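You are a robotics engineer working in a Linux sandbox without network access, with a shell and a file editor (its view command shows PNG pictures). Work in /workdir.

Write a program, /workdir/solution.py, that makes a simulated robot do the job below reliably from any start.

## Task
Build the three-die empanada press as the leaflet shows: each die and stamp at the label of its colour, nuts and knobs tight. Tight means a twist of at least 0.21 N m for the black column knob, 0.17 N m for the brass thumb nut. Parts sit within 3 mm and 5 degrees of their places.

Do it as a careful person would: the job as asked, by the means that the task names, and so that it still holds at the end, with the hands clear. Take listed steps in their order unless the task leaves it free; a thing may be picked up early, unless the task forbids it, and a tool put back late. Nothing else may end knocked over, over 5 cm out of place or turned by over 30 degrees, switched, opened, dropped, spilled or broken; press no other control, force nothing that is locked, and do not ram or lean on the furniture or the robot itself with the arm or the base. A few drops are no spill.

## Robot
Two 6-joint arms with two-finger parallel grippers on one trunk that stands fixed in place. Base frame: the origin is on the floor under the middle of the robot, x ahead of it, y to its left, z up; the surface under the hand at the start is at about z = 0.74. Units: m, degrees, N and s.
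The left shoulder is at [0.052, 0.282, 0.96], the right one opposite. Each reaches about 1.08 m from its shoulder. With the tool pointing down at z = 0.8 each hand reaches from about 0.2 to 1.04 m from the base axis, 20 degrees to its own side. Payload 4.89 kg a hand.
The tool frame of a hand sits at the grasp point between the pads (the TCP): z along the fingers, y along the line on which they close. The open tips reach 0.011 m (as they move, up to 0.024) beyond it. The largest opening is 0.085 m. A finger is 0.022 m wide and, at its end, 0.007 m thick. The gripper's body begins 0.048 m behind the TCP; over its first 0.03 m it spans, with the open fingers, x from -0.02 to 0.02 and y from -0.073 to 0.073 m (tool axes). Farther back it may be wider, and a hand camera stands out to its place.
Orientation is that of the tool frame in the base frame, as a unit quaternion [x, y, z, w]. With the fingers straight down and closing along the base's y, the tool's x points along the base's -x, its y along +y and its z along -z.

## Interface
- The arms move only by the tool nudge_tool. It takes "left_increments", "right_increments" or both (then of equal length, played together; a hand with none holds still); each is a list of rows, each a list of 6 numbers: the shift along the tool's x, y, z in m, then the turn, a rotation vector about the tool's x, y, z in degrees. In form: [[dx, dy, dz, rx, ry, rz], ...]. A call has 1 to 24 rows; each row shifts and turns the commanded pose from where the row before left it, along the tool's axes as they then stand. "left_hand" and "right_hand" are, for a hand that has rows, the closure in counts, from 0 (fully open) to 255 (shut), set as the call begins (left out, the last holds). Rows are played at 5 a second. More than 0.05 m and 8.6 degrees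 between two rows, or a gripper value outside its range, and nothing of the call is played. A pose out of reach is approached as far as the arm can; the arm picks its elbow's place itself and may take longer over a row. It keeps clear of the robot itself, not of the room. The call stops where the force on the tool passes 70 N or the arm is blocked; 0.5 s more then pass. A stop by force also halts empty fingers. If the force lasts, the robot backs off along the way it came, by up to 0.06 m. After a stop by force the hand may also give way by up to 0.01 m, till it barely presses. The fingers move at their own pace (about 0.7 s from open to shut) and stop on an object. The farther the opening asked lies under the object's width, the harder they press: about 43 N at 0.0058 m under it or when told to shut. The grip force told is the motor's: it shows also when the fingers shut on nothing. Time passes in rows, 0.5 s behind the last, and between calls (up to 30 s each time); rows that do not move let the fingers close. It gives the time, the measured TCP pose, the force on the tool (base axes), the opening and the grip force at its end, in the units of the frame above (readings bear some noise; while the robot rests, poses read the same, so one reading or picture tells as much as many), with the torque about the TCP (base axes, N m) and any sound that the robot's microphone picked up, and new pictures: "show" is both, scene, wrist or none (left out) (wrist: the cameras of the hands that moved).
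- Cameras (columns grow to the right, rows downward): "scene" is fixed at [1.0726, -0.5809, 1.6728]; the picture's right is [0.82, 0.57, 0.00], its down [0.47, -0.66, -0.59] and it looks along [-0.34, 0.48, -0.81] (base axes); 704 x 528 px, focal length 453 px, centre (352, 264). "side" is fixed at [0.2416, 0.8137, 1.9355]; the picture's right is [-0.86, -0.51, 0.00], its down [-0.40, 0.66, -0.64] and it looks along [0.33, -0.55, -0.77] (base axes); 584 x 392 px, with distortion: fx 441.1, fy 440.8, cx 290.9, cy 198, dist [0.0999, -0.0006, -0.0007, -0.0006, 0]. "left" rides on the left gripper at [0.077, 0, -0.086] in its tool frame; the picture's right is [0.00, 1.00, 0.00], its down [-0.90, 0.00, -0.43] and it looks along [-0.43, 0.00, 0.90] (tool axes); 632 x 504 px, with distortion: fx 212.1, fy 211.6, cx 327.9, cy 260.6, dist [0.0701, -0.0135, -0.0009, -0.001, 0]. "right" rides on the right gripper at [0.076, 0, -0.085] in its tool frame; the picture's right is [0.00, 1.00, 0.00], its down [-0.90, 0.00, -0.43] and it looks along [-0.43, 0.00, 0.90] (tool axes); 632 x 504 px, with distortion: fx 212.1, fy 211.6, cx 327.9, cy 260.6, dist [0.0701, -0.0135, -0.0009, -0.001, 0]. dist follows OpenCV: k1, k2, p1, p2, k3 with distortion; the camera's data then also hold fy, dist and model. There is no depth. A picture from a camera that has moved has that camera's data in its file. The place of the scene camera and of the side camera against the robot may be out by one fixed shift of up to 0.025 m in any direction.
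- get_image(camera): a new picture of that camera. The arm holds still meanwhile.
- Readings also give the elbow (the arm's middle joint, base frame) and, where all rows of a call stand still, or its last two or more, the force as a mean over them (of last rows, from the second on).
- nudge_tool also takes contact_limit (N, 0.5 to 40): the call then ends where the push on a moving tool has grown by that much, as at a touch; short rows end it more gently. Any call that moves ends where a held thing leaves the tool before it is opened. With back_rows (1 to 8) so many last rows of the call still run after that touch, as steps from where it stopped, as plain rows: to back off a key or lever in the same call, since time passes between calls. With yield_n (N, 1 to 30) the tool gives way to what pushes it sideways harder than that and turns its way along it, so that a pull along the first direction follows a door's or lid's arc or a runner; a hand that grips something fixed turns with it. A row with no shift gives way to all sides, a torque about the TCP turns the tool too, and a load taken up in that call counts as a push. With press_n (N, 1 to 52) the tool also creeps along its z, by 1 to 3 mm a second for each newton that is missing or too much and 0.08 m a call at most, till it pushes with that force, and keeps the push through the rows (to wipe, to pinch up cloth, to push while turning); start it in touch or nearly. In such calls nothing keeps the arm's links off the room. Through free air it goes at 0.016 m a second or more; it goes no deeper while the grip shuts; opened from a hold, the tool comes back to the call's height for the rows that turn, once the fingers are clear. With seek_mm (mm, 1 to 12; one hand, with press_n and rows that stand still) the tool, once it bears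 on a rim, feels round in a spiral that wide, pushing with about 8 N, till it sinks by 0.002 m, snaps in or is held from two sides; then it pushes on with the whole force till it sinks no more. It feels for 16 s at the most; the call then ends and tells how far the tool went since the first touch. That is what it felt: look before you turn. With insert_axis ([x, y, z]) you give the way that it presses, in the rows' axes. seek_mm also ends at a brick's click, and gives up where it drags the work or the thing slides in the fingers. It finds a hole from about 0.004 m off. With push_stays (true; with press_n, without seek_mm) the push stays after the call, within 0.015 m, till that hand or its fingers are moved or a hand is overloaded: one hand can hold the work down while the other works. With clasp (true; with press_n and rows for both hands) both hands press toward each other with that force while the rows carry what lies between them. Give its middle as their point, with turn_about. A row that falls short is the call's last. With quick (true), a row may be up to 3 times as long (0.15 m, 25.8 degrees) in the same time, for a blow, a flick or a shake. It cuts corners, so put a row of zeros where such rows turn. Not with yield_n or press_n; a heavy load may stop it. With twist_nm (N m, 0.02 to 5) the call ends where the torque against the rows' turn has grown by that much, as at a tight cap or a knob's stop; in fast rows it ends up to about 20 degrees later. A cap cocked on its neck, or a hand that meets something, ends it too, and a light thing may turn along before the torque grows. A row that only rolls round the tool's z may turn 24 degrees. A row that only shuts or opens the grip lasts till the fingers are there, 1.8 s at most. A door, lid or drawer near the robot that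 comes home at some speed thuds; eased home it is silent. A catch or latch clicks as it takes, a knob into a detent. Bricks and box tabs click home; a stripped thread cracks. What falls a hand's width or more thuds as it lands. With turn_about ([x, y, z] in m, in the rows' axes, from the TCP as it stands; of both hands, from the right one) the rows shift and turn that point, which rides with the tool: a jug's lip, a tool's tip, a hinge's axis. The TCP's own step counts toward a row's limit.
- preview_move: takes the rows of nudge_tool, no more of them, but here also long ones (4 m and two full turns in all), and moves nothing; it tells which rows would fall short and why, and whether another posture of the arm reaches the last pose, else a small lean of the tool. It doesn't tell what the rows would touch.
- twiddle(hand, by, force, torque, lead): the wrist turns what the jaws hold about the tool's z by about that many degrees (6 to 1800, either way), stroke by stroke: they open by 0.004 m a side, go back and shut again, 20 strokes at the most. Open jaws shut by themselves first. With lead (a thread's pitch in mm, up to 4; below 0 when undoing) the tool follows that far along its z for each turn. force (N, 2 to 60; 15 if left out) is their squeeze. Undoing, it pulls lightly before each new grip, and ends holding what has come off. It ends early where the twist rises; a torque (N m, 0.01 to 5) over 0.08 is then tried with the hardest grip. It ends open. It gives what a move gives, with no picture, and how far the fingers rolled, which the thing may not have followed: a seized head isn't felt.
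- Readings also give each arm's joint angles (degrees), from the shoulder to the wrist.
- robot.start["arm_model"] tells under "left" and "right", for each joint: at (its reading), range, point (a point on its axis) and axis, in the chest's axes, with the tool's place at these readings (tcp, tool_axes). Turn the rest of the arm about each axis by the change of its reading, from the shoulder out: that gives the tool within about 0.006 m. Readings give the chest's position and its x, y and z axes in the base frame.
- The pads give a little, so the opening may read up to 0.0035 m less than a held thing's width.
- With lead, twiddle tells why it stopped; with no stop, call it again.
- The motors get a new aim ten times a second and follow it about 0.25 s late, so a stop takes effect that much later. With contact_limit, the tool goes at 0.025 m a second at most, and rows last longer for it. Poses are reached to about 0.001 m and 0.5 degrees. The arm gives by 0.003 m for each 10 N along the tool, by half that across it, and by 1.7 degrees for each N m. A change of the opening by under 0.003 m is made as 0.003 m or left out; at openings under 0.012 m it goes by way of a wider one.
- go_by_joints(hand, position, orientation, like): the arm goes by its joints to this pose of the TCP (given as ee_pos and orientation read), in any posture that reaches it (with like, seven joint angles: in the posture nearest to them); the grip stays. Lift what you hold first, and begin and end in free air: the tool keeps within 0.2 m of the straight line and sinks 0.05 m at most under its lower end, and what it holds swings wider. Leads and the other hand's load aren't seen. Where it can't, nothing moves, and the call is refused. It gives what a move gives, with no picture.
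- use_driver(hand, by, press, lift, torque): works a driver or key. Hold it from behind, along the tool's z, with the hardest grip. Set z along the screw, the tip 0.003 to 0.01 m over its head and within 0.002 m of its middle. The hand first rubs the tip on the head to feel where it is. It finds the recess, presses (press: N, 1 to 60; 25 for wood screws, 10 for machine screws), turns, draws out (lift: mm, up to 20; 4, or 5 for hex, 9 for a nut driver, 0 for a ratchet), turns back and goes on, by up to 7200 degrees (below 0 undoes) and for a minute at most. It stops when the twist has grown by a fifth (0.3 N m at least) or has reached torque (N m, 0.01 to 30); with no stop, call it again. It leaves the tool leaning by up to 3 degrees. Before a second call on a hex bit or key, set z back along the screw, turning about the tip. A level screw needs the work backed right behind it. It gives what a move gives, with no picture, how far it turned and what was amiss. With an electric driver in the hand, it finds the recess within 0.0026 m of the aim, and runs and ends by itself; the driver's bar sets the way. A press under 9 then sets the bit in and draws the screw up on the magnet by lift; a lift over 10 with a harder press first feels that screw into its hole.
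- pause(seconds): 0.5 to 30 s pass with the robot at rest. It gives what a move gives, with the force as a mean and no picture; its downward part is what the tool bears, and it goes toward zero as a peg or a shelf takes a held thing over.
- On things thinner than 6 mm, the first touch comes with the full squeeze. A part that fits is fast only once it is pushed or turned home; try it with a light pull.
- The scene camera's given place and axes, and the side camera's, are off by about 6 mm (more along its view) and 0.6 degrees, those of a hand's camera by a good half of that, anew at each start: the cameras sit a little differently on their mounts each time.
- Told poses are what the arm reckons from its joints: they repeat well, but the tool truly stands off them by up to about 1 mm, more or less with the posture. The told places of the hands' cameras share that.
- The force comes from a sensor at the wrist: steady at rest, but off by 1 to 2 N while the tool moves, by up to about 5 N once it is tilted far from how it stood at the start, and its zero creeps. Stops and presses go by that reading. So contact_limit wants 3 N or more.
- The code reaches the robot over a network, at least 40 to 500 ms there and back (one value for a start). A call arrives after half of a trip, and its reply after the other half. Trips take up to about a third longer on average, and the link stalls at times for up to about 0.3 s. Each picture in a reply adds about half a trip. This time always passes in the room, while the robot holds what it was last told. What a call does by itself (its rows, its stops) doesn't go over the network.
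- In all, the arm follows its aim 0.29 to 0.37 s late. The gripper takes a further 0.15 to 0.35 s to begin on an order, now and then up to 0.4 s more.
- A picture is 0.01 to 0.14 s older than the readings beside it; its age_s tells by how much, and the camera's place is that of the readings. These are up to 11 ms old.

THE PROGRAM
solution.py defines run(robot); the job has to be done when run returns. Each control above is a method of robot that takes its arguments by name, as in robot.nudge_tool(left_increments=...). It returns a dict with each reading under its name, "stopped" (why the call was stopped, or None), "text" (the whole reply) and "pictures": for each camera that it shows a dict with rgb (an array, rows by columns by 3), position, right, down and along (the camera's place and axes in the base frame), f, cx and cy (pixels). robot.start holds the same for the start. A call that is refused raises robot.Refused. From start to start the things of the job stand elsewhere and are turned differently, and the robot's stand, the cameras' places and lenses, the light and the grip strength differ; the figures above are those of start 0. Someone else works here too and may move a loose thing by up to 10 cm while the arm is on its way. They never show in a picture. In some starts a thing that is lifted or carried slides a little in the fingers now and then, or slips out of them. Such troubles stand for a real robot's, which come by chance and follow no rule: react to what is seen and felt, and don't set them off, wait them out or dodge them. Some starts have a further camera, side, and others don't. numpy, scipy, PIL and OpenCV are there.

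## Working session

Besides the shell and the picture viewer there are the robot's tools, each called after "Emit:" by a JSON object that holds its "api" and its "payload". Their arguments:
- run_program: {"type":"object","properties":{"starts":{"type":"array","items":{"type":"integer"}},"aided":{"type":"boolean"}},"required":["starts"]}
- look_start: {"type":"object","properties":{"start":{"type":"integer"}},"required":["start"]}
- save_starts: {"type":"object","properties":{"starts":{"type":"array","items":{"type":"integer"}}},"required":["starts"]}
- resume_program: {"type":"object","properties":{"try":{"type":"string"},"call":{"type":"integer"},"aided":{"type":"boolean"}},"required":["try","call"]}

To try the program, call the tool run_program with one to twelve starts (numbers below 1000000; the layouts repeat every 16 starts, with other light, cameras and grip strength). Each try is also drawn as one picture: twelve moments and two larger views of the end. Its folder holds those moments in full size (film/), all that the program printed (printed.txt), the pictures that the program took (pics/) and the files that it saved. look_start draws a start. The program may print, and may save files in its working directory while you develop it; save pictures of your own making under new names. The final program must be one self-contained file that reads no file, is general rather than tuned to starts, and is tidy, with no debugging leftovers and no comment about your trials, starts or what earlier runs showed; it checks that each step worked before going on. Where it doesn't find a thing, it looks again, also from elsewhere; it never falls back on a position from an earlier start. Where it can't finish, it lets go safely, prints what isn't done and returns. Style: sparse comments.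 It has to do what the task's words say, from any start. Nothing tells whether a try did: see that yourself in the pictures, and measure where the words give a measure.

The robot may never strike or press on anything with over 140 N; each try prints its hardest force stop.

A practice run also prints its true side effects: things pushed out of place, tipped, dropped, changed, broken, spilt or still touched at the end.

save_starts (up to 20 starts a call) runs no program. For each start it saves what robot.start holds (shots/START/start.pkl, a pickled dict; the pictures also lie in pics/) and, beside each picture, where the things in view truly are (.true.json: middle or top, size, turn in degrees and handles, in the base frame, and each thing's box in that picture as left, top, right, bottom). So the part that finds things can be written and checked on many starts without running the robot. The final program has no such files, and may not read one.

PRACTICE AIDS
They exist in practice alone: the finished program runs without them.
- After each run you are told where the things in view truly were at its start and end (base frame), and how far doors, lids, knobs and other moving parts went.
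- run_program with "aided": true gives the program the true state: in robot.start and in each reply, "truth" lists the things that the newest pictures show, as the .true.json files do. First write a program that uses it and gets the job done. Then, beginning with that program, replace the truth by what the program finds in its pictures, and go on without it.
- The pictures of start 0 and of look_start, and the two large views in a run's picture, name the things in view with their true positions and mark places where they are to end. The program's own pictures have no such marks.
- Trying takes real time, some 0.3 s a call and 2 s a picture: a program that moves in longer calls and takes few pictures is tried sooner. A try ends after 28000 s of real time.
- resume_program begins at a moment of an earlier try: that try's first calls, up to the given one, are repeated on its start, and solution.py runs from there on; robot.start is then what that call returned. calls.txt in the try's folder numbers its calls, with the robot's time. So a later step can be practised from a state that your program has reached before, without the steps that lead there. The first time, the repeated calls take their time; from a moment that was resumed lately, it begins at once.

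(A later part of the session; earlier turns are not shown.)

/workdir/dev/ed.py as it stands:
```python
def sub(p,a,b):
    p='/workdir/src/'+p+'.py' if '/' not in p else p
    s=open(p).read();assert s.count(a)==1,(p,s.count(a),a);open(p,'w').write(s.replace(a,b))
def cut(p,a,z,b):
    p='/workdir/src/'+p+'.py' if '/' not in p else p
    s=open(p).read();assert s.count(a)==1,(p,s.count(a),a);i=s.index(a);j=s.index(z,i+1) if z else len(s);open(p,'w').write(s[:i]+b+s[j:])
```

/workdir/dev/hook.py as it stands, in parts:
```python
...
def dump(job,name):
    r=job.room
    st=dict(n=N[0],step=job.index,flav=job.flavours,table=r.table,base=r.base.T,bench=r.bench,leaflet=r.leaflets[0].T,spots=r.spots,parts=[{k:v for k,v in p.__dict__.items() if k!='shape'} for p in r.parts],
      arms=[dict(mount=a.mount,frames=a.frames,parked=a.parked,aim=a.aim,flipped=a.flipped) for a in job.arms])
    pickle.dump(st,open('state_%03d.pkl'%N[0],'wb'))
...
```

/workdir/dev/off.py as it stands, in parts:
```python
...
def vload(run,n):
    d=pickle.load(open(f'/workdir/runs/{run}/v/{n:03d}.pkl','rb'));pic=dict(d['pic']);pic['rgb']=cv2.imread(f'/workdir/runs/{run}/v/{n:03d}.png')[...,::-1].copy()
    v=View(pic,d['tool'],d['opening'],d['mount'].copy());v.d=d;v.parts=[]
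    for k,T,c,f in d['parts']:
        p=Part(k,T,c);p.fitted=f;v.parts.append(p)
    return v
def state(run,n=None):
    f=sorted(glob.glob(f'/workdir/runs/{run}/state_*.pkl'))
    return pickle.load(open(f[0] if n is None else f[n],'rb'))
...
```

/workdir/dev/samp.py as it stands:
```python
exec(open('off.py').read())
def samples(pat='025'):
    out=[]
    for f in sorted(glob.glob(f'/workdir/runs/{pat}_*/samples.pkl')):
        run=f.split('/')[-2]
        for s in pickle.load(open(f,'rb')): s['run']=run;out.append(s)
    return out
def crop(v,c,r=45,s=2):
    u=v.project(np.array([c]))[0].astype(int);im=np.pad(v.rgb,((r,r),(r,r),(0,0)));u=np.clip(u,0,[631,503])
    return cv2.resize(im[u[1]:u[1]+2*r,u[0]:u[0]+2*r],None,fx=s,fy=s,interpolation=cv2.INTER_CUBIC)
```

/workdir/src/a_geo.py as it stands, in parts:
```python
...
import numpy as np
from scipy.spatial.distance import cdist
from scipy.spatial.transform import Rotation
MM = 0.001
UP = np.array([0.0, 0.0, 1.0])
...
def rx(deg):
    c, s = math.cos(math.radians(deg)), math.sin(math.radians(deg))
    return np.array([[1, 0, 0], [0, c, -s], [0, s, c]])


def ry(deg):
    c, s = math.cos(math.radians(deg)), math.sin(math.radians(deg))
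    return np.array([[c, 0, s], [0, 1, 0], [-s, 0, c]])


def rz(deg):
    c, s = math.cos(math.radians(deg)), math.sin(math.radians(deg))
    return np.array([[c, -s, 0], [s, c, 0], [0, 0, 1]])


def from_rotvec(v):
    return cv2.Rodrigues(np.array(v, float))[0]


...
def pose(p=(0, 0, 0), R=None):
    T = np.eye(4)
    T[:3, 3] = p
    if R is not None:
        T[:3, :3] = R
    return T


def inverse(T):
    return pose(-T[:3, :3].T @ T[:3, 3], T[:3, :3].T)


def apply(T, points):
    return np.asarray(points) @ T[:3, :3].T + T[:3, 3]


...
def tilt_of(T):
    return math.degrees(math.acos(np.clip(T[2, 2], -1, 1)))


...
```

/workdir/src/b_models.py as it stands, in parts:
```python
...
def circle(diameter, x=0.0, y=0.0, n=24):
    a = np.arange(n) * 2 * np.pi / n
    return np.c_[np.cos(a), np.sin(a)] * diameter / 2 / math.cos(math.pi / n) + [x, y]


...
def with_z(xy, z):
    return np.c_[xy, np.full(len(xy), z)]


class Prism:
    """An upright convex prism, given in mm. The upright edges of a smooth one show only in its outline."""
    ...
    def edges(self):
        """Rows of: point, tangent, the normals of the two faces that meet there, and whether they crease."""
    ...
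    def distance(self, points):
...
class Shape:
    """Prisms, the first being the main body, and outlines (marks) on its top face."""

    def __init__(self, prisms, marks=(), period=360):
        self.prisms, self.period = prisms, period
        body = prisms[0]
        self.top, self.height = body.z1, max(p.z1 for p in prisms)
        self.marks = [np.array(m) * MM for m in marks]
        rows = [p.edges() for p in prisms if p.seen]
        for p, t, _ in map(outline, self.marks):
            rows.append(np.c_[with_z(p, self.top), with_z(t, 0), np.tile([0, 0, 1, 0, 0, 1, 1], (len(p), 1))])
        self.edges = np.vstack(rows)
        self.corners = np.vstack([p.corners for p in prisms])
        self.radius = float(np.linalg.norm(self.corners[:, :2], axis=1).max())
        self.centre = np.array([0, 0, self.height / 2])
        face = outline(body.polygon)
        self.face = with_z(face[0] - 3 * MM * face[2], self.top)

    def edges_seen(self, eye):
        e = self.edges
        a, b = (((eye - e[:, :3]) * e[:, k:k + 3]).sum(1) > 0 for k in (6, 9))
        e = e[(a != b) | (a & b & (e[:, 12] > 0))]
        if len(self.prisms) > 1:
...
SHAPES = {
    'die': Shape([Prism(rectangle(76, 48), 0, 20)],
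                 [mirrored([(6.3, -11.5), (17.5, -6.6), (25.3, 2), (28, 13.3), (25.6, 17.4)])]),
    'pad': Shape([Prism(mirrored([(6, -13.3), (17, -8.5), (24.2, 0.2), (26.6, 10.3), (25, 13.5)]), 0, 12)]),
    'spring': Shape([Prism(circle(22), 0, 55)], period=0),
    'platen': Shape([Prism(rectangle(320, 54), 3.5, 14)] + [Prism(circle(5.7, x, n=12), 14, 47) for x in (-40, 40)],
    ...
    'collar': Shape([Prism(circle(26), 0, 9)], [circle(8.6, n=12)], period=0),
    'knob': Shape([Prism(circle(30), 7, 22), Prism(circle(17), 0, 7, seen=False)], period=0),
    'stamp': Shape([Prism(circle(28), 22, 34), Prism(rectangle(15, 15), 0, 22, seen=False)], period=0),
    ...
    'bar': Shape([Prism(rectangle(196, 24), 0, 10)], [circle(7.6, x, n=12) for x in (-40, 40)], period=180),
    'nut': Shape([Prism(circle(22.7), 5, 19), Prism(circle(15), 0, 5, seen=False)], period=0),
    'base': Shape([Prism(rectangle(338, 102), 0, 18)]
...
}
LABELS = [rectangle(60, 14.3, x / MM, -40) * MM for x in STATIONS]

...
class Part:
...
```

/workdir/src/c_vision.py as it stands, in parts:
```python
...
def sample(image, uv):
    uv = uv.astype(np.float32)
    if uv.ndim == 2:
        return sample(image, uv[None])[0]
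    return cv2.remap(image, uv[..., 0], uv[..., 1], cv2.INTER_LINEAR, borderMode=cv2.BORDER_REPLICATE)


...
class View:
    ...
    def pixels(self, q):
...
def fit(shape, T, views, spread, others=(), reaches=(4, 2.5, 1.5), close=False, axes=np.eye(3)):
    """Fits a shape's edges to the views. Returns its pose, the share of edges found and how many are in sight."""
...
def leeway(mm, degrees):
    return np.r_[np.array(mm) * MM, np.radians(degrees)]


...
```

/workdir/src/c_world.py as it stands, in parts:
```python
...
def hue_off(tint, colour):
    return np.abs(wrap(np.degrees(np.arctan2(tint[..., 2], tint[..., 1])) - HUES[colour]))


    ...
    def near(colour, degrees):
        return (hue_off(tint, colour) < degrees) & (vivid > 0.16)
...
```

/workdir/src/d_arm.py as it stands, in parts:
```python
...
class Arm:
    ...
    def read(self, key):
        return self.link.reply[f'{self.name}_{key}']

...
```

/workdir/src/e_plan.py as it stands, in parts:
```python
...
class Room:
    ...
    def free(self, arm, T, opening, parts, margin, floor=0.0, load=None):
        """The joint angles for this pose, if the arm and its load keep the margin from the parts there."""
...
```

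View /tmp/m.png

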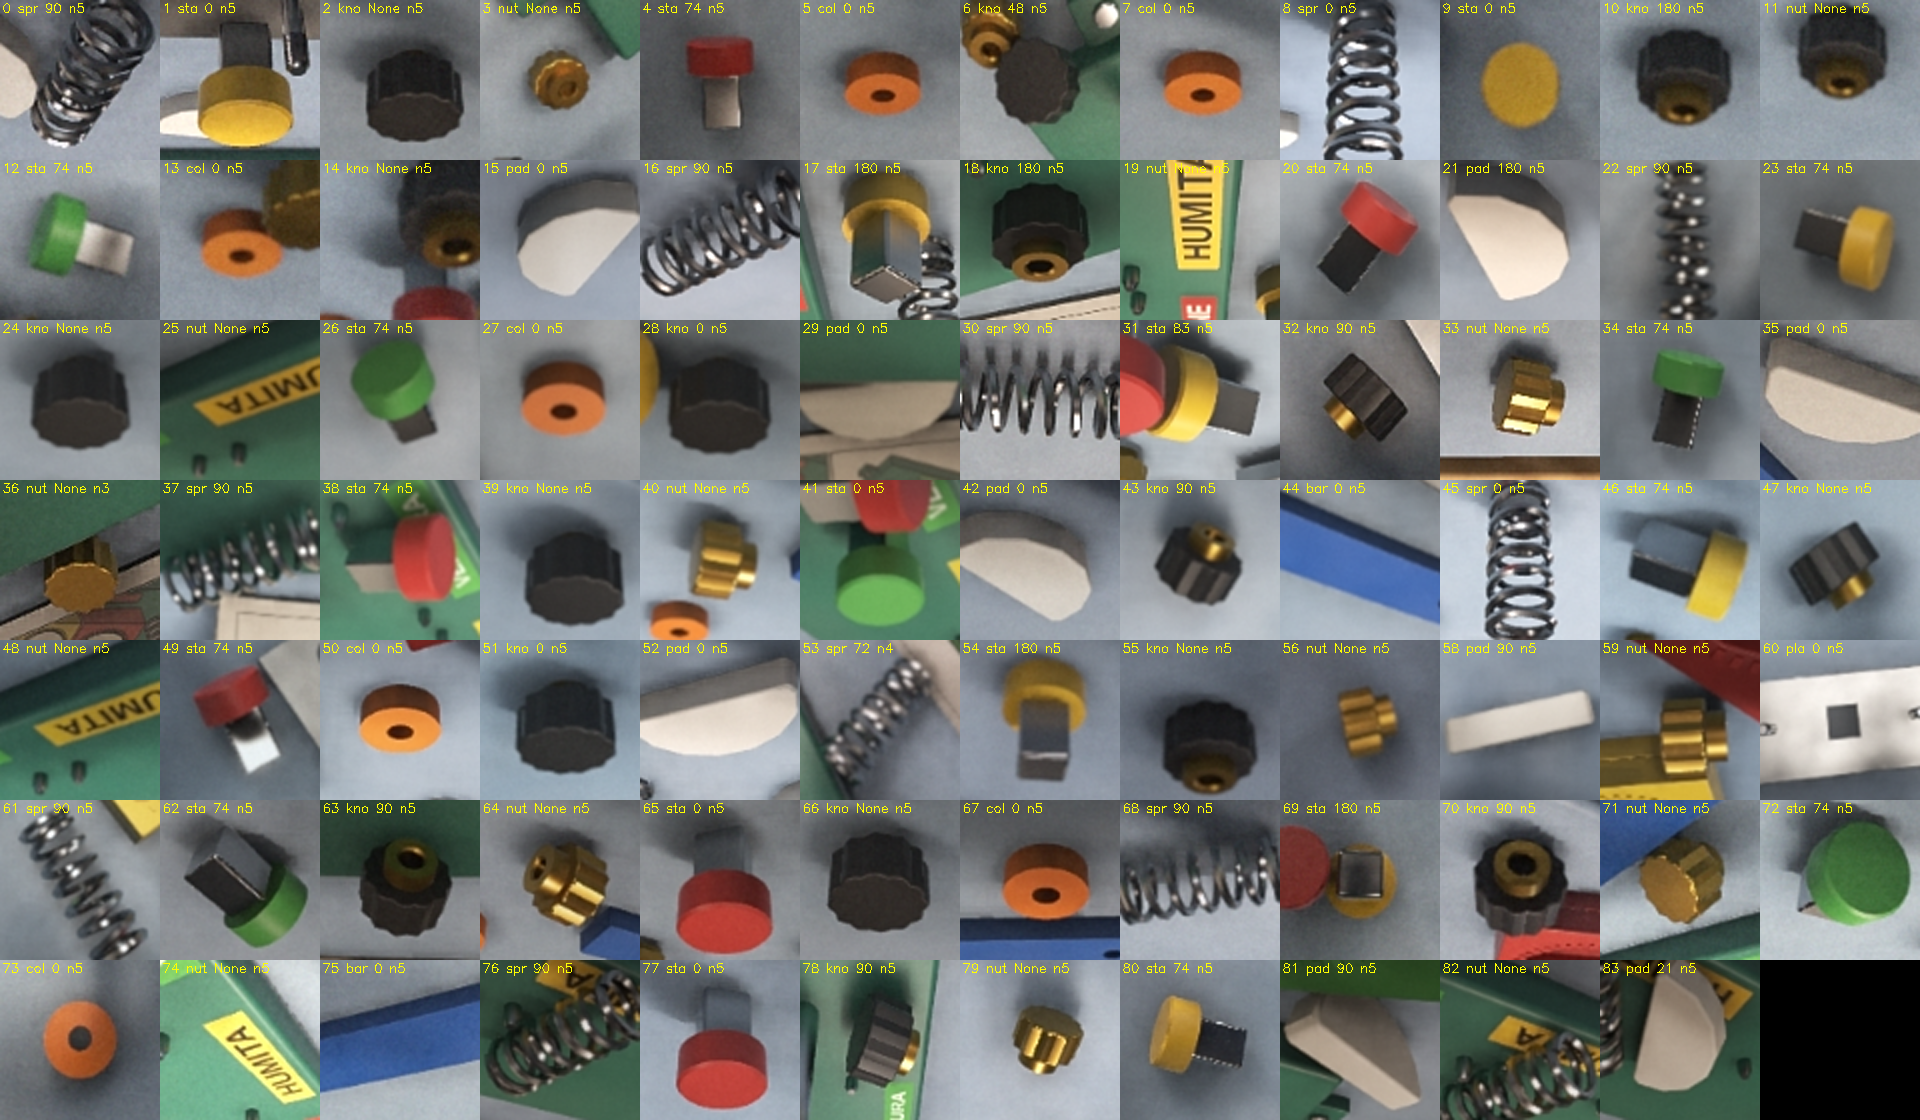

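```bash
cd /workdir; cat > src/c_x_strays.py <<'E'


# ---------------------------------------------------------------- finding a part that may lie any way up

LOOKS = {'collar': 'orange', 'nut': 'yellow', 'bar': 'blue', 'base': 'green', 'pad': 'white', 'platen': 'white',
         'knob': 'dark', 'spring': 'dark'}
# The tilts at which a part comes to rest on a level top.
RESTS = {'knob': (0, 47.5, 90, 180), 'nut': (0, 52, 90, 180), 'stamp': (0, 73.7, 180), 'die': (0, 90, 180)}
# Parts that are the same either way up.
REVERSIBLE = ('spring', 'collar', 'pad', 'bar')


def ramp(value, none, full):
    return np.clip((value - none) / (full - none), 0, 1)


def looks(part):
    return part.colour or LOOKS.get(part.kind)


def likeness(tint, look):
    light, vivid = tint[..., 0], np.hypot(tint[..., 1], tint[..., 2])
    if look == 'white':
        return ramp(vivid, 0.32, 0.24) * ramp(tint[..., 1] + tint[..., 2], 0.06, 0.13) * ramp(light, -0.75, -0.5)
    if look == 'dark':
        return ramp(light, -0.3, -0.6) * ramp(vivid, 0.36, 0.26)
    if look == 'blue':
        return ramp(hue_off(tint, look), 60, 40) * ramp(vivid, 0.1, 0.2)
    return ramp(hue_off(tint, look), 26, 17) * ramp(vivid, 0.2, 0.4)


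def silhouette(view, solids):
    """The pixels that convex solids cover, each given by its corners."""
    mask = np.zeros(view.free.shape, np.uint8)
    for corners in solids:
        q = apply(inverse(view.camera), corners)
        if (q[:, 2] > 0.01).sum() > 2:
            cv2.fillConvexPoly(mask, cv2.convexHull(np.int32(16 * view.pixels(q[q[:, 2] > 0.01]))), 1, shift=4)
    return mask


def finely(corners):
    """Points on all lines between the corners, since the lens bends long edges."""
    return np.vstack([np.linspace(a, b, 12) for a, b in itertools.combinations(corners, 2)]) if len(corners) < 9 else corners


class Search:
    """Looks for one part among the known ones, by its colour in several views at once."""

    def __init__(self, part, known, bench, flavours):
        self.part, self.known, self.bench, self.table = part, known, bench, bench[0, 2]
        self.shape = WHOLE.get(part.kind, part.shape)
        self.alike, self.maps = [], {}
        for other in known:
            solids = [apply(other.T, finely(prism.corners)) for prism in other.shape.prisms]
            if looks(other) in (looks(part), None):
                self.alike += solids
            elif looks(part) in ('dark', 'white'):
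                self.alike += solids[1:]
            if other.kind == 'base' and looks(part) in flavours:
                self.alike.append(apply(other.T, with_z(LABELS[flavours.index(looks(part))], other.shape.top)))

    def map_of(self, view):
        """How much each pixel looks like the part, and whether that tells anything there."""
        if view not in self.maps:
            tint = view.tint(view.image)
            like = np.float32(likeness(tint, looks(self.part)))
            if self.part.kind == 'spring':
                like = cv2.morphologyEx(like, cv2.MORPH_CLOSE, cv2.getStructuringElement(cv2.MORPH_ELLIPSE, (11, 11)))
            if self.part.kind == 'knob':
                like = np.maximum(like, cv2.dilate(np.float32(likeness(tint, 'yellow')), np.ones((3, 3))) * (cv2.blur(like, (21, 21)) > 0.25))
            blind = cv2.dilate(silhouette(view, self.alike), np.ones((5, 5), np.uint8))
            over_table = cv2.erode(silhouette(view, [finely(self.bench)]), np.ones((5, 5), np.uint8))
            self.maps[view] = like, view.free * (1 - blind * (like > 0.3)) * over_table
        return self.maps[view]

    def agreement(self, views, points):
        """How well all views that tell something agree that the points (an image of them) lie in the part."""
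        likes, total = 0, 0
        for view in views:
            like, telling = self.map_of(view)
            uv = view.pixels(cv2.transform(np.float32(points), np.float32(inverse(view.camera)[:3])))
            weight = sample(telling, uv)
            likes, total = likes + weight * sample(like, uv), total + weight
        return (likes / (total + 0.15)) ** 3 * (total > 1.5)

    def spots(self, views, low, high, count):
        """Where the part may be, best first."""
        cell, found = 3 * MM, []
        xs, ys = (np.arange(a, b, cell) for a, b in zip(low, high))
        for z in np.arange(6, 125, 7) * MM:
            points = np.stack(np.broadcast_arrays(xs[None], ys[:, None], self.table + z), -1)
            agreed = self.agreement(views, points)
            merit = cv2.GaussianBlur(agreed, (0, 0), 5.5 * MM / cell)
            merit -= 0.8 * cv2.GaussianBlur(agreed, (0, 0), (min(self.shape.radius, 0.04) + 0.016) / cell)
            peaks = (merit >= cv2.dilate(merit, np.ones((5, 5)))) & (merit > 0.1)
            found += zip(merit[peaks] - 0.5 * z, points[peaks])
        chosen = []
        for merit, point in sorted(found, key=lambda f: -f[0]):
            if len(chosen) < count and all(np.linalg.norm(point - c[1]) > 0.03 for c in chosen):
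                if depth_in(self.known, [point]) < 3 * MM:
                    chosen.append((merit, point))
        return chosen

    def seeds(self, views, near):
        """Poses in which the part fills the space that the views leave for it."""
        shape, cell = self.shape, 1.5 * MM + self.shape.radius / 60
        reach = shape.radius + shape.height / 2 + 0.02
        low = np.r_[near[:2] - reach, max(self.table, near[2] - 0.05)]
        xs, ys, zs = (np.arange(a, b, cell) for a, b in zip(low, near + [reach, reach, 0.05]))
        grid = np.stack(np.meshgrid(xs, ys, zs, indexing='ij'), -1)
        hull = self.agreement(views, grid.reshape(len(xs), -1, 3)).reshape(grid.shape[:3])
        skin = self.part.shape.skin
        signs = np.repeat([1 / len(skin), -0.6 / len(skin)], len(skin))
        probes = np.vstack([skin[:, :3] - 2 * MM * skin[:, 3:], skin[:, :3] + 3 * MM * skin[:, 3:]])
        middle = skin[:, :3].mean(0)

        def merit(R, p):
            at = np.einsum('nij,mj->nmi', R, probes - middle) + p[:, None]
            values = map_coordinates(hull, ((at - low) / cell).reshape(-1, 3).T, order=1).reshape(at.shape[:2])
            return values @ signs - 30 * np.maximum(self.table - at[:, :len(skin), 2].min(1), 0)

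        smooth = gaussian_filter(hull, 7 * MM / cell) * np.exp(-((grid - near) ** 2).sum(-1) / reach ** 2)
        core = (smooth > 0.6 * smooth.max()) & (np.linalg.norm(grid - grid.reshape(-1, 3)[smooth.argmax()], axis=-1) < shape.radius + 0.015)
        if not core.any():
            return []
        R = resting_axes(self.part.kind)
        p = np.tile(grid[core].mean(0), (len(R), 1))
        dice, values = np.random.default_rng(0), merit(R, p)
        for spread, keep in ((1, 120), (1, 60), (0.7, 40), (0.5, 30), (0.35, 30), (0.25, 30), (0.15, 30)):
            best = np.argsort(-values)[:keep]
            R, p, values = R[best], p[best], values[best]
            for _ in range(12):
                turn = Rotation.from_rotvec(dice.normal(0, spread * min(0.14, 4 * MM / shape.radius), p.shape))
                other = turn.as_matrix() @ R, p + dice.normal(0, 3 * MM * spread, p.shape)
                trial = merit(*other)
                better = trial > values
                R[better], p[better], values[better] = other[0][better], other[1][better], trial[better]
        chosen = []
        for k in np.argsort(-values):
            T = canonical(self.part.kind, pose(p[k] - R[k] @ middle, R[k]))
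            if all(np.abs(T - c)[:3, [2, 0] if shape.period else 2].max() > 0.25 for c in chosen):
                chosen.append(T)
        return chosen[:8]

    def overlap(self, views, T):
        """How well the part's silhouette at this pose matches what looks like it (0 to 1)."""
        both = either = 1e-9
        for view in views:
            like, telling = self.map_of(view)
            mask = silhouette(view, [apply(T, finely(p.corners)) for p in self.part.shape.prisms[:self.part.shape.plain]])
            around = cv2.dilate(mask, np.ones((11, 11), np.uint8)) * telling
            both += (np.minimum(like, mask) * around).sum()
            either += (np.maximum(like, mask) * around).sum()
        return both / either

    def identify(self, views, near, guesses=()):
        """The best pose near a spot, and its merit."""
        rated = []
        for seed in [*guesses, *self.seeds(views, near)]:
            for T in variants(self.part.kind, seed):
                T, share, count = fit(self.shape, T, views, leeway((3, 3, 3), (8, 8, 8)), self.known, (5, 3, 2, 1.5))
                rated.append((share, self.overlap(views, T), canonical(self.part.kind, T)))
        return rated


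def depth_in(parts, points):
    return -min(prism.distance(apply(inverse(p.T), points)).min() for p in parts for prism in p.shape.prisms)


def resting_axes(kind):
    shape = SHAPES[kind]
    if not shape.period:
        return np.array([rz(yaw) @ ry(tilt) for tilt in range(0, 91 if kind in REVERSIBLE else 181, 18)
                         for yaw in np.arange(0, 360, 18 / max(math.sin(math.radians(tilt)), 0.01))])
    faces = [np.eye(3), rx(90), rx(-90), ry(90), rx(30), rx(-30), ry(25), ry(-25)] + [rx(180)] * (kind == 'die')
    return np.array([rz(yaw) @ face for face in faces for yaw in np.arange(0, shape.period, 0.5 / shape.radius)])


def canonical(kind, T):
    """The same pose with a reversible part the right way up, and a round one's y axis level."""
    shape = SHAPES[kind]
    if kind in REVERSIBLE and T[2, 2] < 0:
        T = T @ pose(UP * shape.height, ry(180))
    if not shape.period:
        T = pose(T[:3, 3], rz(math.degrees(math.atan2(T[1, 2], T[0, 2]))) @ ry(tilt_of(T)))
    return T


def variants(kind, T):
    if kind == 'stamp':
        return [T @ pose(R=rz(a)) for a in ((0, 30, 60) if abs(T[2, 2]) > 0.8 else (0,))]
    return [T]
E
cat > /tmp/e.py <<'E'
exec(open('dev/ed.py').read())
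sub('a_geo',"from scipy.spatial.distance","from scipy.ndimage import gaussian_filter, map_coordinates\nfrom scipy.spatial.distance")
sub('b_models',"def __init__(self, prisms, marks=(), period=360):\n        self.prisms, self.period = prisms, period","def __init__(self, prisms, marks=(), period=360, plain=1):\n        self.prisms, self.period, self.plain = prisms, period, plain")
sub('b_models',"""        self.face = with_z(face[0] - 3 * MM * face[2], self.top)
""","""        self.face = with_z(face[0] - 3 * MM * face[2], self.top)
        e = np.vstack([p.edges() for p in prisms[:plain]])
        e = e[np.random.default_rng(0).permutation(len(e))[:110]]
        outwards = e[:, 6:9] + e[:, 9:12]
        self.skin = np.c_[e[:, :3], outwards / np.linalg.norm(outwards, axis=1, keepdims=True)]
""")
sub('b_models',"Prism(circle(17), 0, 7, seen=False)], period=0)","Prism(circle(17), 0, 7, seen=False)], period=0, plain=2)")
sub('b_models',"Prism(circle(15), 0, 5, seen=False)], period=0)","Prism(circle(15), 0, 5, seen=False)], period=0, plain=2)")
sub('b_models',"LABELS = ","""WHOLE = {kind: Shape([Prism(p.polygon / MM, p.z0 / MM, p.z1 / MM) for p in SHAPES[kind].prisms], period=0)
         for kind in ('knob', 'nut', 'stamp')}
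LABELS = """)
E
python3 /tmp/e.py; cd dev; cat >> samp.py <<'E'
def setup(s):
    st=state(s['run'],0);first=[vload(s['run'],n) for n in s['first']];close=[vload(s['run'],n) for n in s['close']]
    part=Part(s['kind'],s['drop'],s['colour']);se=Search(part,first[0].parts,with_z(st['bench'],st['table']),st['flav'])
    return se,first,close
E
cat > /tmp/a.py <<'E'
exec(open('samp.py').read())
S=samples();out={}
for k in range(int(sys.argv[1]),len(S),2):
    s=S[k];t=s['truth']
    if not s['close'] or s['kind']=='platen': continue
    t0=time.time();se,first,close=setup(s);c=s['drop'][:2,3]
    sp=se.spots(first,c-0.25,c+0.25,3);tc=np.array(t['centre'])
    r=se.identify(close,tc+np.random.normal(0,0.003,3));r.sort(key=lambda x:-x[0]-x[1]);out[k]=r
    if not r: print(k,s['kind'],'nothing');continue
    sh,ov,T=r[0];alt=[x for x in r if abs(tilt_of(x[2])-tilt_of(T))>25 or x[2][:3,2]@T[:3,2]<0.8]
    print('%2d %-6s spots %-22s tilt %4s/%3.0f err %s sh %.2f ov %.2f'%(k,s['kind'],' '.join('%.2f:%d'%(m,np.linalg.norm(p-tc)/MM) for m,p in sp[:2]),t['tilt'],tilt_of(T),np.round((apply(T,se.shape.centre)-tc)/MM).astype(int),sh,ov),'| %.0f %.2f %.2f'%(tilt_of(alt[0][2]),*alt[0][:2]) if alt else '','%.0fs'%(time.time()-t0),flush=True)
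pickle.dump(out,open('/tmp/id%s.pkl'%sys.argv[1],'wb'))
E
export OMP_NUM_THREADS=1 OPENBLAS_NUM_THREADS=1; (python3 /tmp/a.py 0 >/tmp/d1 2>&1 & python3 /tmp/a.py 1 >/tmp/d2 2>&1; wait); cat /tmp/d1 /tmp/d2 | sort -k2,2 -k1,1n
```

```text
44 bar    spots 0.77:82 0.77:80        tilt    0/ 32 err [-1 20  0] sh 0.39 ov 0.76 | 0 0.46 0.66 1s
75 bar    spots 0.76:83 0.76:81        tilt    0/  0 err [ 0 -1  0] sh 0.87 ov 0.85 | 31 0.39 0.81 1s
 5 collar spots 0.75:2 0.32:31         tilt    0/  0 err [0 1 1] sh 0.93 ov 0.90 | 37 0.42 0.76 1s
 7 collar spots 0.74:2 0.46:155        tilt    0/  0 err [0 0 1] sh 0.90 ov 0.86 | 32 0.40 0.75 1s
13 collar spots 0.73:2 0.51:235        tilt    0/  1 err [1 0 1] sh 0.81 ov 0.85 | 31 0.37 0.73 1s
27 collar spots 0.74:2 0.41:242        tilt    0/  0 err [ 0 -1  0] sh 0.84 ov 0.87 | 37 0.29 0.68 1s
50 collar spots 0.71:1 0.12:165        tilt    0/  0 err [ 0  0 -1] sh 0.94 ov 0.84 | 32 0.36 0.75 1s
67 collar spots 0.74:174 0.73:2        tilt    0/  0 err [0 1 1] sh 0.92 ov 0.90  1s
73 collar spots 0.73:2 0.63:166        tilt    0/  0 err [ 0 -1  1] sh 0.90 ov 0.88 | 28 0.32 0.78 1s
 2 knob   spots 0.75:0 0.54:37         tilt None/  1 err [-3  2  5] sh 0.74 ov 0.76 | 49 0.40 0.75 1s
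 6 knob   spots 0.64:20 0.52:298       tilt   48/ 21 err [ 1 -2 -2] sh 0.48 ov 0.61 | 26 0.36 0.61 1s
10 knob   spots 0.75:6 0.46:27         tilt  180/  2 err [ 0  1 -6] sh 0.67 ov 0.76 | 53 0.47 0.73 1s
14 knob   spots 0.71:20 0.61:210       tilt None/  5 err [-22   3   0] sh 0.49 ov 0.58 | 51 0.27 0.54 1s
18 knob   spots 0.74:9 0.52:23         tilt  180/  2 err [-2  0 -6] sh 0.73 ov 0.71 | 48 0.57 0.69 1s
24 knob   spots 0.75:0 0.56:246        tilt None/  0 err [ 0 -1 -2] sh 0.72 ov 0.84 | 172 0.31 0.84 1s
28 knob   spots 0.74:17 0.39:275       tilt    0/ 94 err [-1  2  3] sh 0.35 ov 0.76 | 54 0.35 0.74 1s
32 knob   spots 0.65:9 0.43:28         tilt   90/ 12 err [-2 -2 -3] sh 0.47 ov 0.74 | 58 0.45 0.73 1s
39 knob   spots 0.71:0 0.59:255        tilt None/  0 err [-2  4  4] sh 0.74 ov 0.83 | 171 0.30 0.83 1s
43 knob   spots 0.74:9 0.60:22         tilt   90/ 91 err [2 5 0] sh 0.50 ov 0.71 | 161 0.40 0.74 1s
47 knob   spots 0.75:6 0.62:323        tilt None/109 err [ 0  0 11] sh 0.37 ov 0.73 | 74 0.38 0.71 1s
51 knob   spots 0.75:5 0.55:30         tilt    0/ 53 err [-2  2  1] sh 0.45 ov 0.78 | 88 0.37 0.77 1s
55 knob   spots 0.72:6 0.34:28         tilt None/  2 err [7 7 0] sh 0.67 ov 0.76 | 55 0.44 0.72 1s
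63 knob   spots 0.74:11 0.59:23        tilt   90/ 11 err [  3   4 -16] sh 0.50 ov 0.45 | 137 0.32 0.45 1s
66 knob   spots 0.75:0 0.31:229        tilt None/  0 err [ 0 -1 -2] sh 0.73 ov 0.83 | 179 0.42 0.81 1s
70 knob   spots 0.68:13 0.49:300       tilt   90/ 90 err [ 0 -1  0] sh 0.72 ov 0.75 | 155 0.45 0.64 1s
78 knob   spots 0.73:0 0.32:37         tilt   90/  3 err [ 3 -2 -2] sh 0.45 ov 0.72 | 165 0.41 0.73 2s
 3 nut    spots 0.71:3 0.20:37         tilt None/  3 err [-2  0 -1] sh 0.78 ov 0.76 | 35 0.58 0.73 1s
11 nut    spots 0.59:0 0.51:173        tilt None/170 err [-2 -1 -6] sh 0.55 ov 0.41 | 4 0.20 0.39 1s
19 nut    spots 0.43:344 0.21:334      tilt None/ 35 err [42 28 31] sh 0.34 ov 0.10 | 137 0.21 0.06 1s
25 nut    spots 0.61:132 0.17:125      tilt None/154 err [ 1  5 -8] sh 0.49 ov 0.00 | 88 0.46 0.00 1s
33 nut    spots 0.63:0                 tilt None/ 92 err [-2 -1 -1] sh 0.66 ov 0.76 | 168 0.51 0.71 1s
36 nut    spots 0.61:0 0.34:297        tilt None/  2 err [-2 -1  4] sh 0.82 ov 0.33 | 48 0.49 0.31 1s
40 nut    spots 0.66:0 0.13:30         tilt None/ 91 err [ 2  1 -2] sh 0.60 ov 0.84 | 147 0.50 0.78 1s
48 nut    spots 0.34:59 0.19:269       tilt None/ 27 err [-49  31  -9] sh 0.36 ov 0.27 | 78 0.34 0.29 1s
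56 nut    spots 0.68:0 0.61:173        tilt None/ 90 err [-2  1  0] sh 0.62 ov 0.83 | 15 0.47 0.78 1s
59 nut    spots 0.55:2 0.08:38         tilt None/ 91 err [-1  4  5] sh 0.54 ov 0.78 | 53 0.44 0.77 1s
64 nut    spots 0.66:0 0.51:219        tilt None/ 93 err [ 0  0 -1] sh 0.63 ov 0.86 | 42 0.56 0.78 1s
71 nut    spots 0.69:0 0.22:204        tilt None/ 44 err [-1  2  0] sh 0.71 ov 0.85 | 162 0.37 0.82 2s
74 nut    spots 0.39:307               tilt None/120 err [-28 -40  27] sh 0.19 ov 0.01 | 163 0.18 0.01 2s
79 nut    spots 0.66:0 0.47:223        tilt None/ 16 err [-2 -1 -2] sh 0.52 ov 0.80 | 62 0.50 0.81 1s
82 nut    spots 0.40:117 0.23:490      tilt None/ 90 err [2 9 6] sh 0.55 ov 0.02 | 55 0.52 0.02 2s
15 pad    spots 0.79:1 0.69:30         tilt    0/  1 err [ 0  0 -2] sh 0.80 ov 0.76 | 87 0.21 0.61 1s
21 pad    spots 0.65:7 0.50:28         tilt  180/  0 err [-1  0 -1] sh 0.79 ov 0.69 | 29 0.29 0.72 1s
29 pad    spots 0.76:2 0.71:30         tilt    0/ 87 err [-7  2 22] sh 0.48 ov 0.26 | 89 0.26 0.28 1s
35 pad    spots 0.78:1 0.56:36         tilt    0/  1 err [1 0 0] sh 0.73 ov 0.64 | 27 0.36 0.63 1s
42 pad    spots 0.78:3 0.71:29         tilt    0/  1 err [ 1 -1  0] sh 0.78 ov 0.65 | 29 0.32 0.65 1s
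52 pad    spots 0.21:207 0.19:207      tilt    0/  0 err [-1 -1 -2] sh 0.80 ov 0.67 | 27 0.36 0.67 1s
58 pad    spots 0.67:9 0.56:27         tilt   90/ 89 err [ 0 -1 -2] sh 0.69 ov 0.53 | 81 0.50 0.52 2s
81 pad    spots 0.73:9 0.56:28         tilt   90/ 90 err [ 0  0 -2] sh 0.81 ov 0.72 | 62 0.39 0.70 1s
83 pad    spots 0.77:1 0.42:29         tilt   21/ 22 err [ 0  0 -1] sh 0.77 ov 0.91 | 51 0.46 0.81 1s
 0 spring spots 0.68:11 0.61:170       tilt   90/ 90 err [-1  0 -1] sh 0.59 ov 0.79 | 90 0.59 0.79 1s
 8 spring spots 0.69:21 0.65:13        tilt    0/  1 err [ 0  0 -1] sh 0.66 ov 0.84 | 34 0.31 0.60 1s
16 spring spots 0.66:11 0.48:354       tilt   90/ 89 err [ 0 -1 -1] sh 0.57 ov 0.79 | 89 0.51 0.80 1s
22 spring spots 0.67:6 0.51:26         tilt   90/ 88 err [ 0 -2 -2] sh 0.50 ov 0.81  1s
30 spring spots 0.66:15 0.59:25        tilt   90/ 90 err [ 0  0 -1] sh 0.57 ov 0.79  1s
37 spring spots 0.66:11 0.56:20        tilt   90/ 78 err [ 1  1 -8] sh 0.56 ov 0.66 | 89 0.53 0.68 1s
45 spring spots 0.67:6 0.57:248        tilt    0/  0 err [ 0 -1 -1] sh 0.66 ov 0.86  1s
53 spring spots 0.68:18 0.67:18        tilt   72/ 88 err [ -6   0 -10] sh 0.51 ov 0.59 | 61 0.42 0.60 1s
61 spring spots 0.68:14 0.66:25        tilt   90/ 90 err [ 1  0 -1] sh 0.47 ov 0.81 | 90 0.46 0.81 1s
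68 spring spots 0.66:11 0.39:23        tilt   90/ 90 err [ 1 -1 -1] sh 0.60 ov 0.77 | 90 0.60 0.77 1s
76 spring spots 0.64:12 0.59:26        tilt   90/ 88 err [ 1  0 -2] sh 0.56 ov 0.74 | 89 0.52 0.73 1s
 1 stamp  spots 0.74:8 0.27:29         tilt    0/  1 err [ 0  0 -1] sh 0.75 ov 0.91 | 176 0.42 0.91 2s
 4 stamp  spots 0.70:8 0.15:39         tilt   74/ 75 err [1 0 0] sh 0.71 ov 0.81 | 105 0.47 0.81 1s
 9 stamp  spots 0.74:10 0.16:45        tilt    0/  1 err [1 1 0] sh 0.69 ov 0.90 | 177 0.37 0.91 2s
12 stamp  spots 0.68:9 0.12:41         tilt   74/ 74 err [1 0 0] sh 0.67 ov 0.78 | 108 0.37 0.78 1s
17 stamp  spots 0.60:14 0.21:31        tilt  180/179 err [-2  0  0] sh 0.81 ov 0.54 | 2 0.67 0.54 2s
20 stamp  spots 0.74:10 0.24:38        tilt   74/ 73 err [-1  0  0] sh 0.72 ov 0.80 | 106 0.41 0.80 1s
23 stamp  spots 0.72:7 0.18:38         tilt   74/ 74 err [ 0 -1  0] sh 0.66 ov 0.83 | 106 0.39 0.83 1s
26 stamp  spots 0.62:13 0.08:35        tilt   74/ 76 err [ 0 -1  0] sh 0.62 ov 0.79 | 103 0.37 0.80 1s
31 stamp  spots 0.63:12 0.11:35        tilt   83/ 94 err [  8 -20   2] sh 0.62 ov 0.68 | 82 0.56 0.68 1s
34 stamp  spots 0.69:10 0.14:40        tilt   74/ 74 err [-1 -1  0] sh 0.69 ov 0.82 | 108 0.38 0.82 1s
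38 stamp  spots 0.73:9 0.10:44         tilt   74/ 74 err [ 1 -1  0] sh 0.69 ov 0.88 | 107 0.42 0.88 1s
41 stamp  spots                        tilt    0/ 67 err [ -6  34 -22] sh 0.25 ov 0.08 | 20 0.24 0.09 1s
46 stamp  spots 0.67:12 0.13:38        tilt   74/ 75 err [0 0 1] sh 0.62 ov 0.83 | 106 0.41 0.83 1s
49 stamp  spots 0.67:10 0.13:39        tilt   74/ 74 err [-1  0  0] sh 0.59 ov 0.80 | 102 0.36 0.78 1s
54 stamp  spots 0.44:13                tilt  180/179 err [1 1 1] sh 0.64 ov 0.60 | 1 0.45 0.60 2s
62 stamp  spots 0.62:12                tilt   74/ 74 err [1 1 0] sh 0.68 ov 0.80 | 106 0.38 0.80 1s
65 stamp  spots 0.74:10 0.15:45        tilt    0/  1 err [1 1 0] sh 0.69 ov 0.92 | 177 0.39 0.92 3s
69 stamp  spots 0.54:13 0.29:215       tilt  180/177 err [ 0 -1  1] sh 0.70 ov 0.55 | 2 0.47 0.55 3s
72 stamp  spots 0.74:8 0.15:39         tilt   74/ 74 err [ 0 -1  0] sh 0.67 ov 0.78 | 107 0.37 0.79 2s
77 stamp  spots 0.75:9 0.39:39         tilt    0/  1 err [0 0 0] sh 0.70 ov 0.90 | 180 0.39 0.90 3s
80 stamp  spots 0.66:11 0.52:245       tilt   74/ 74 err [ 0 -1  0] sh 0.70 ov 0.83 | 106 0.38 0.83 2s
```

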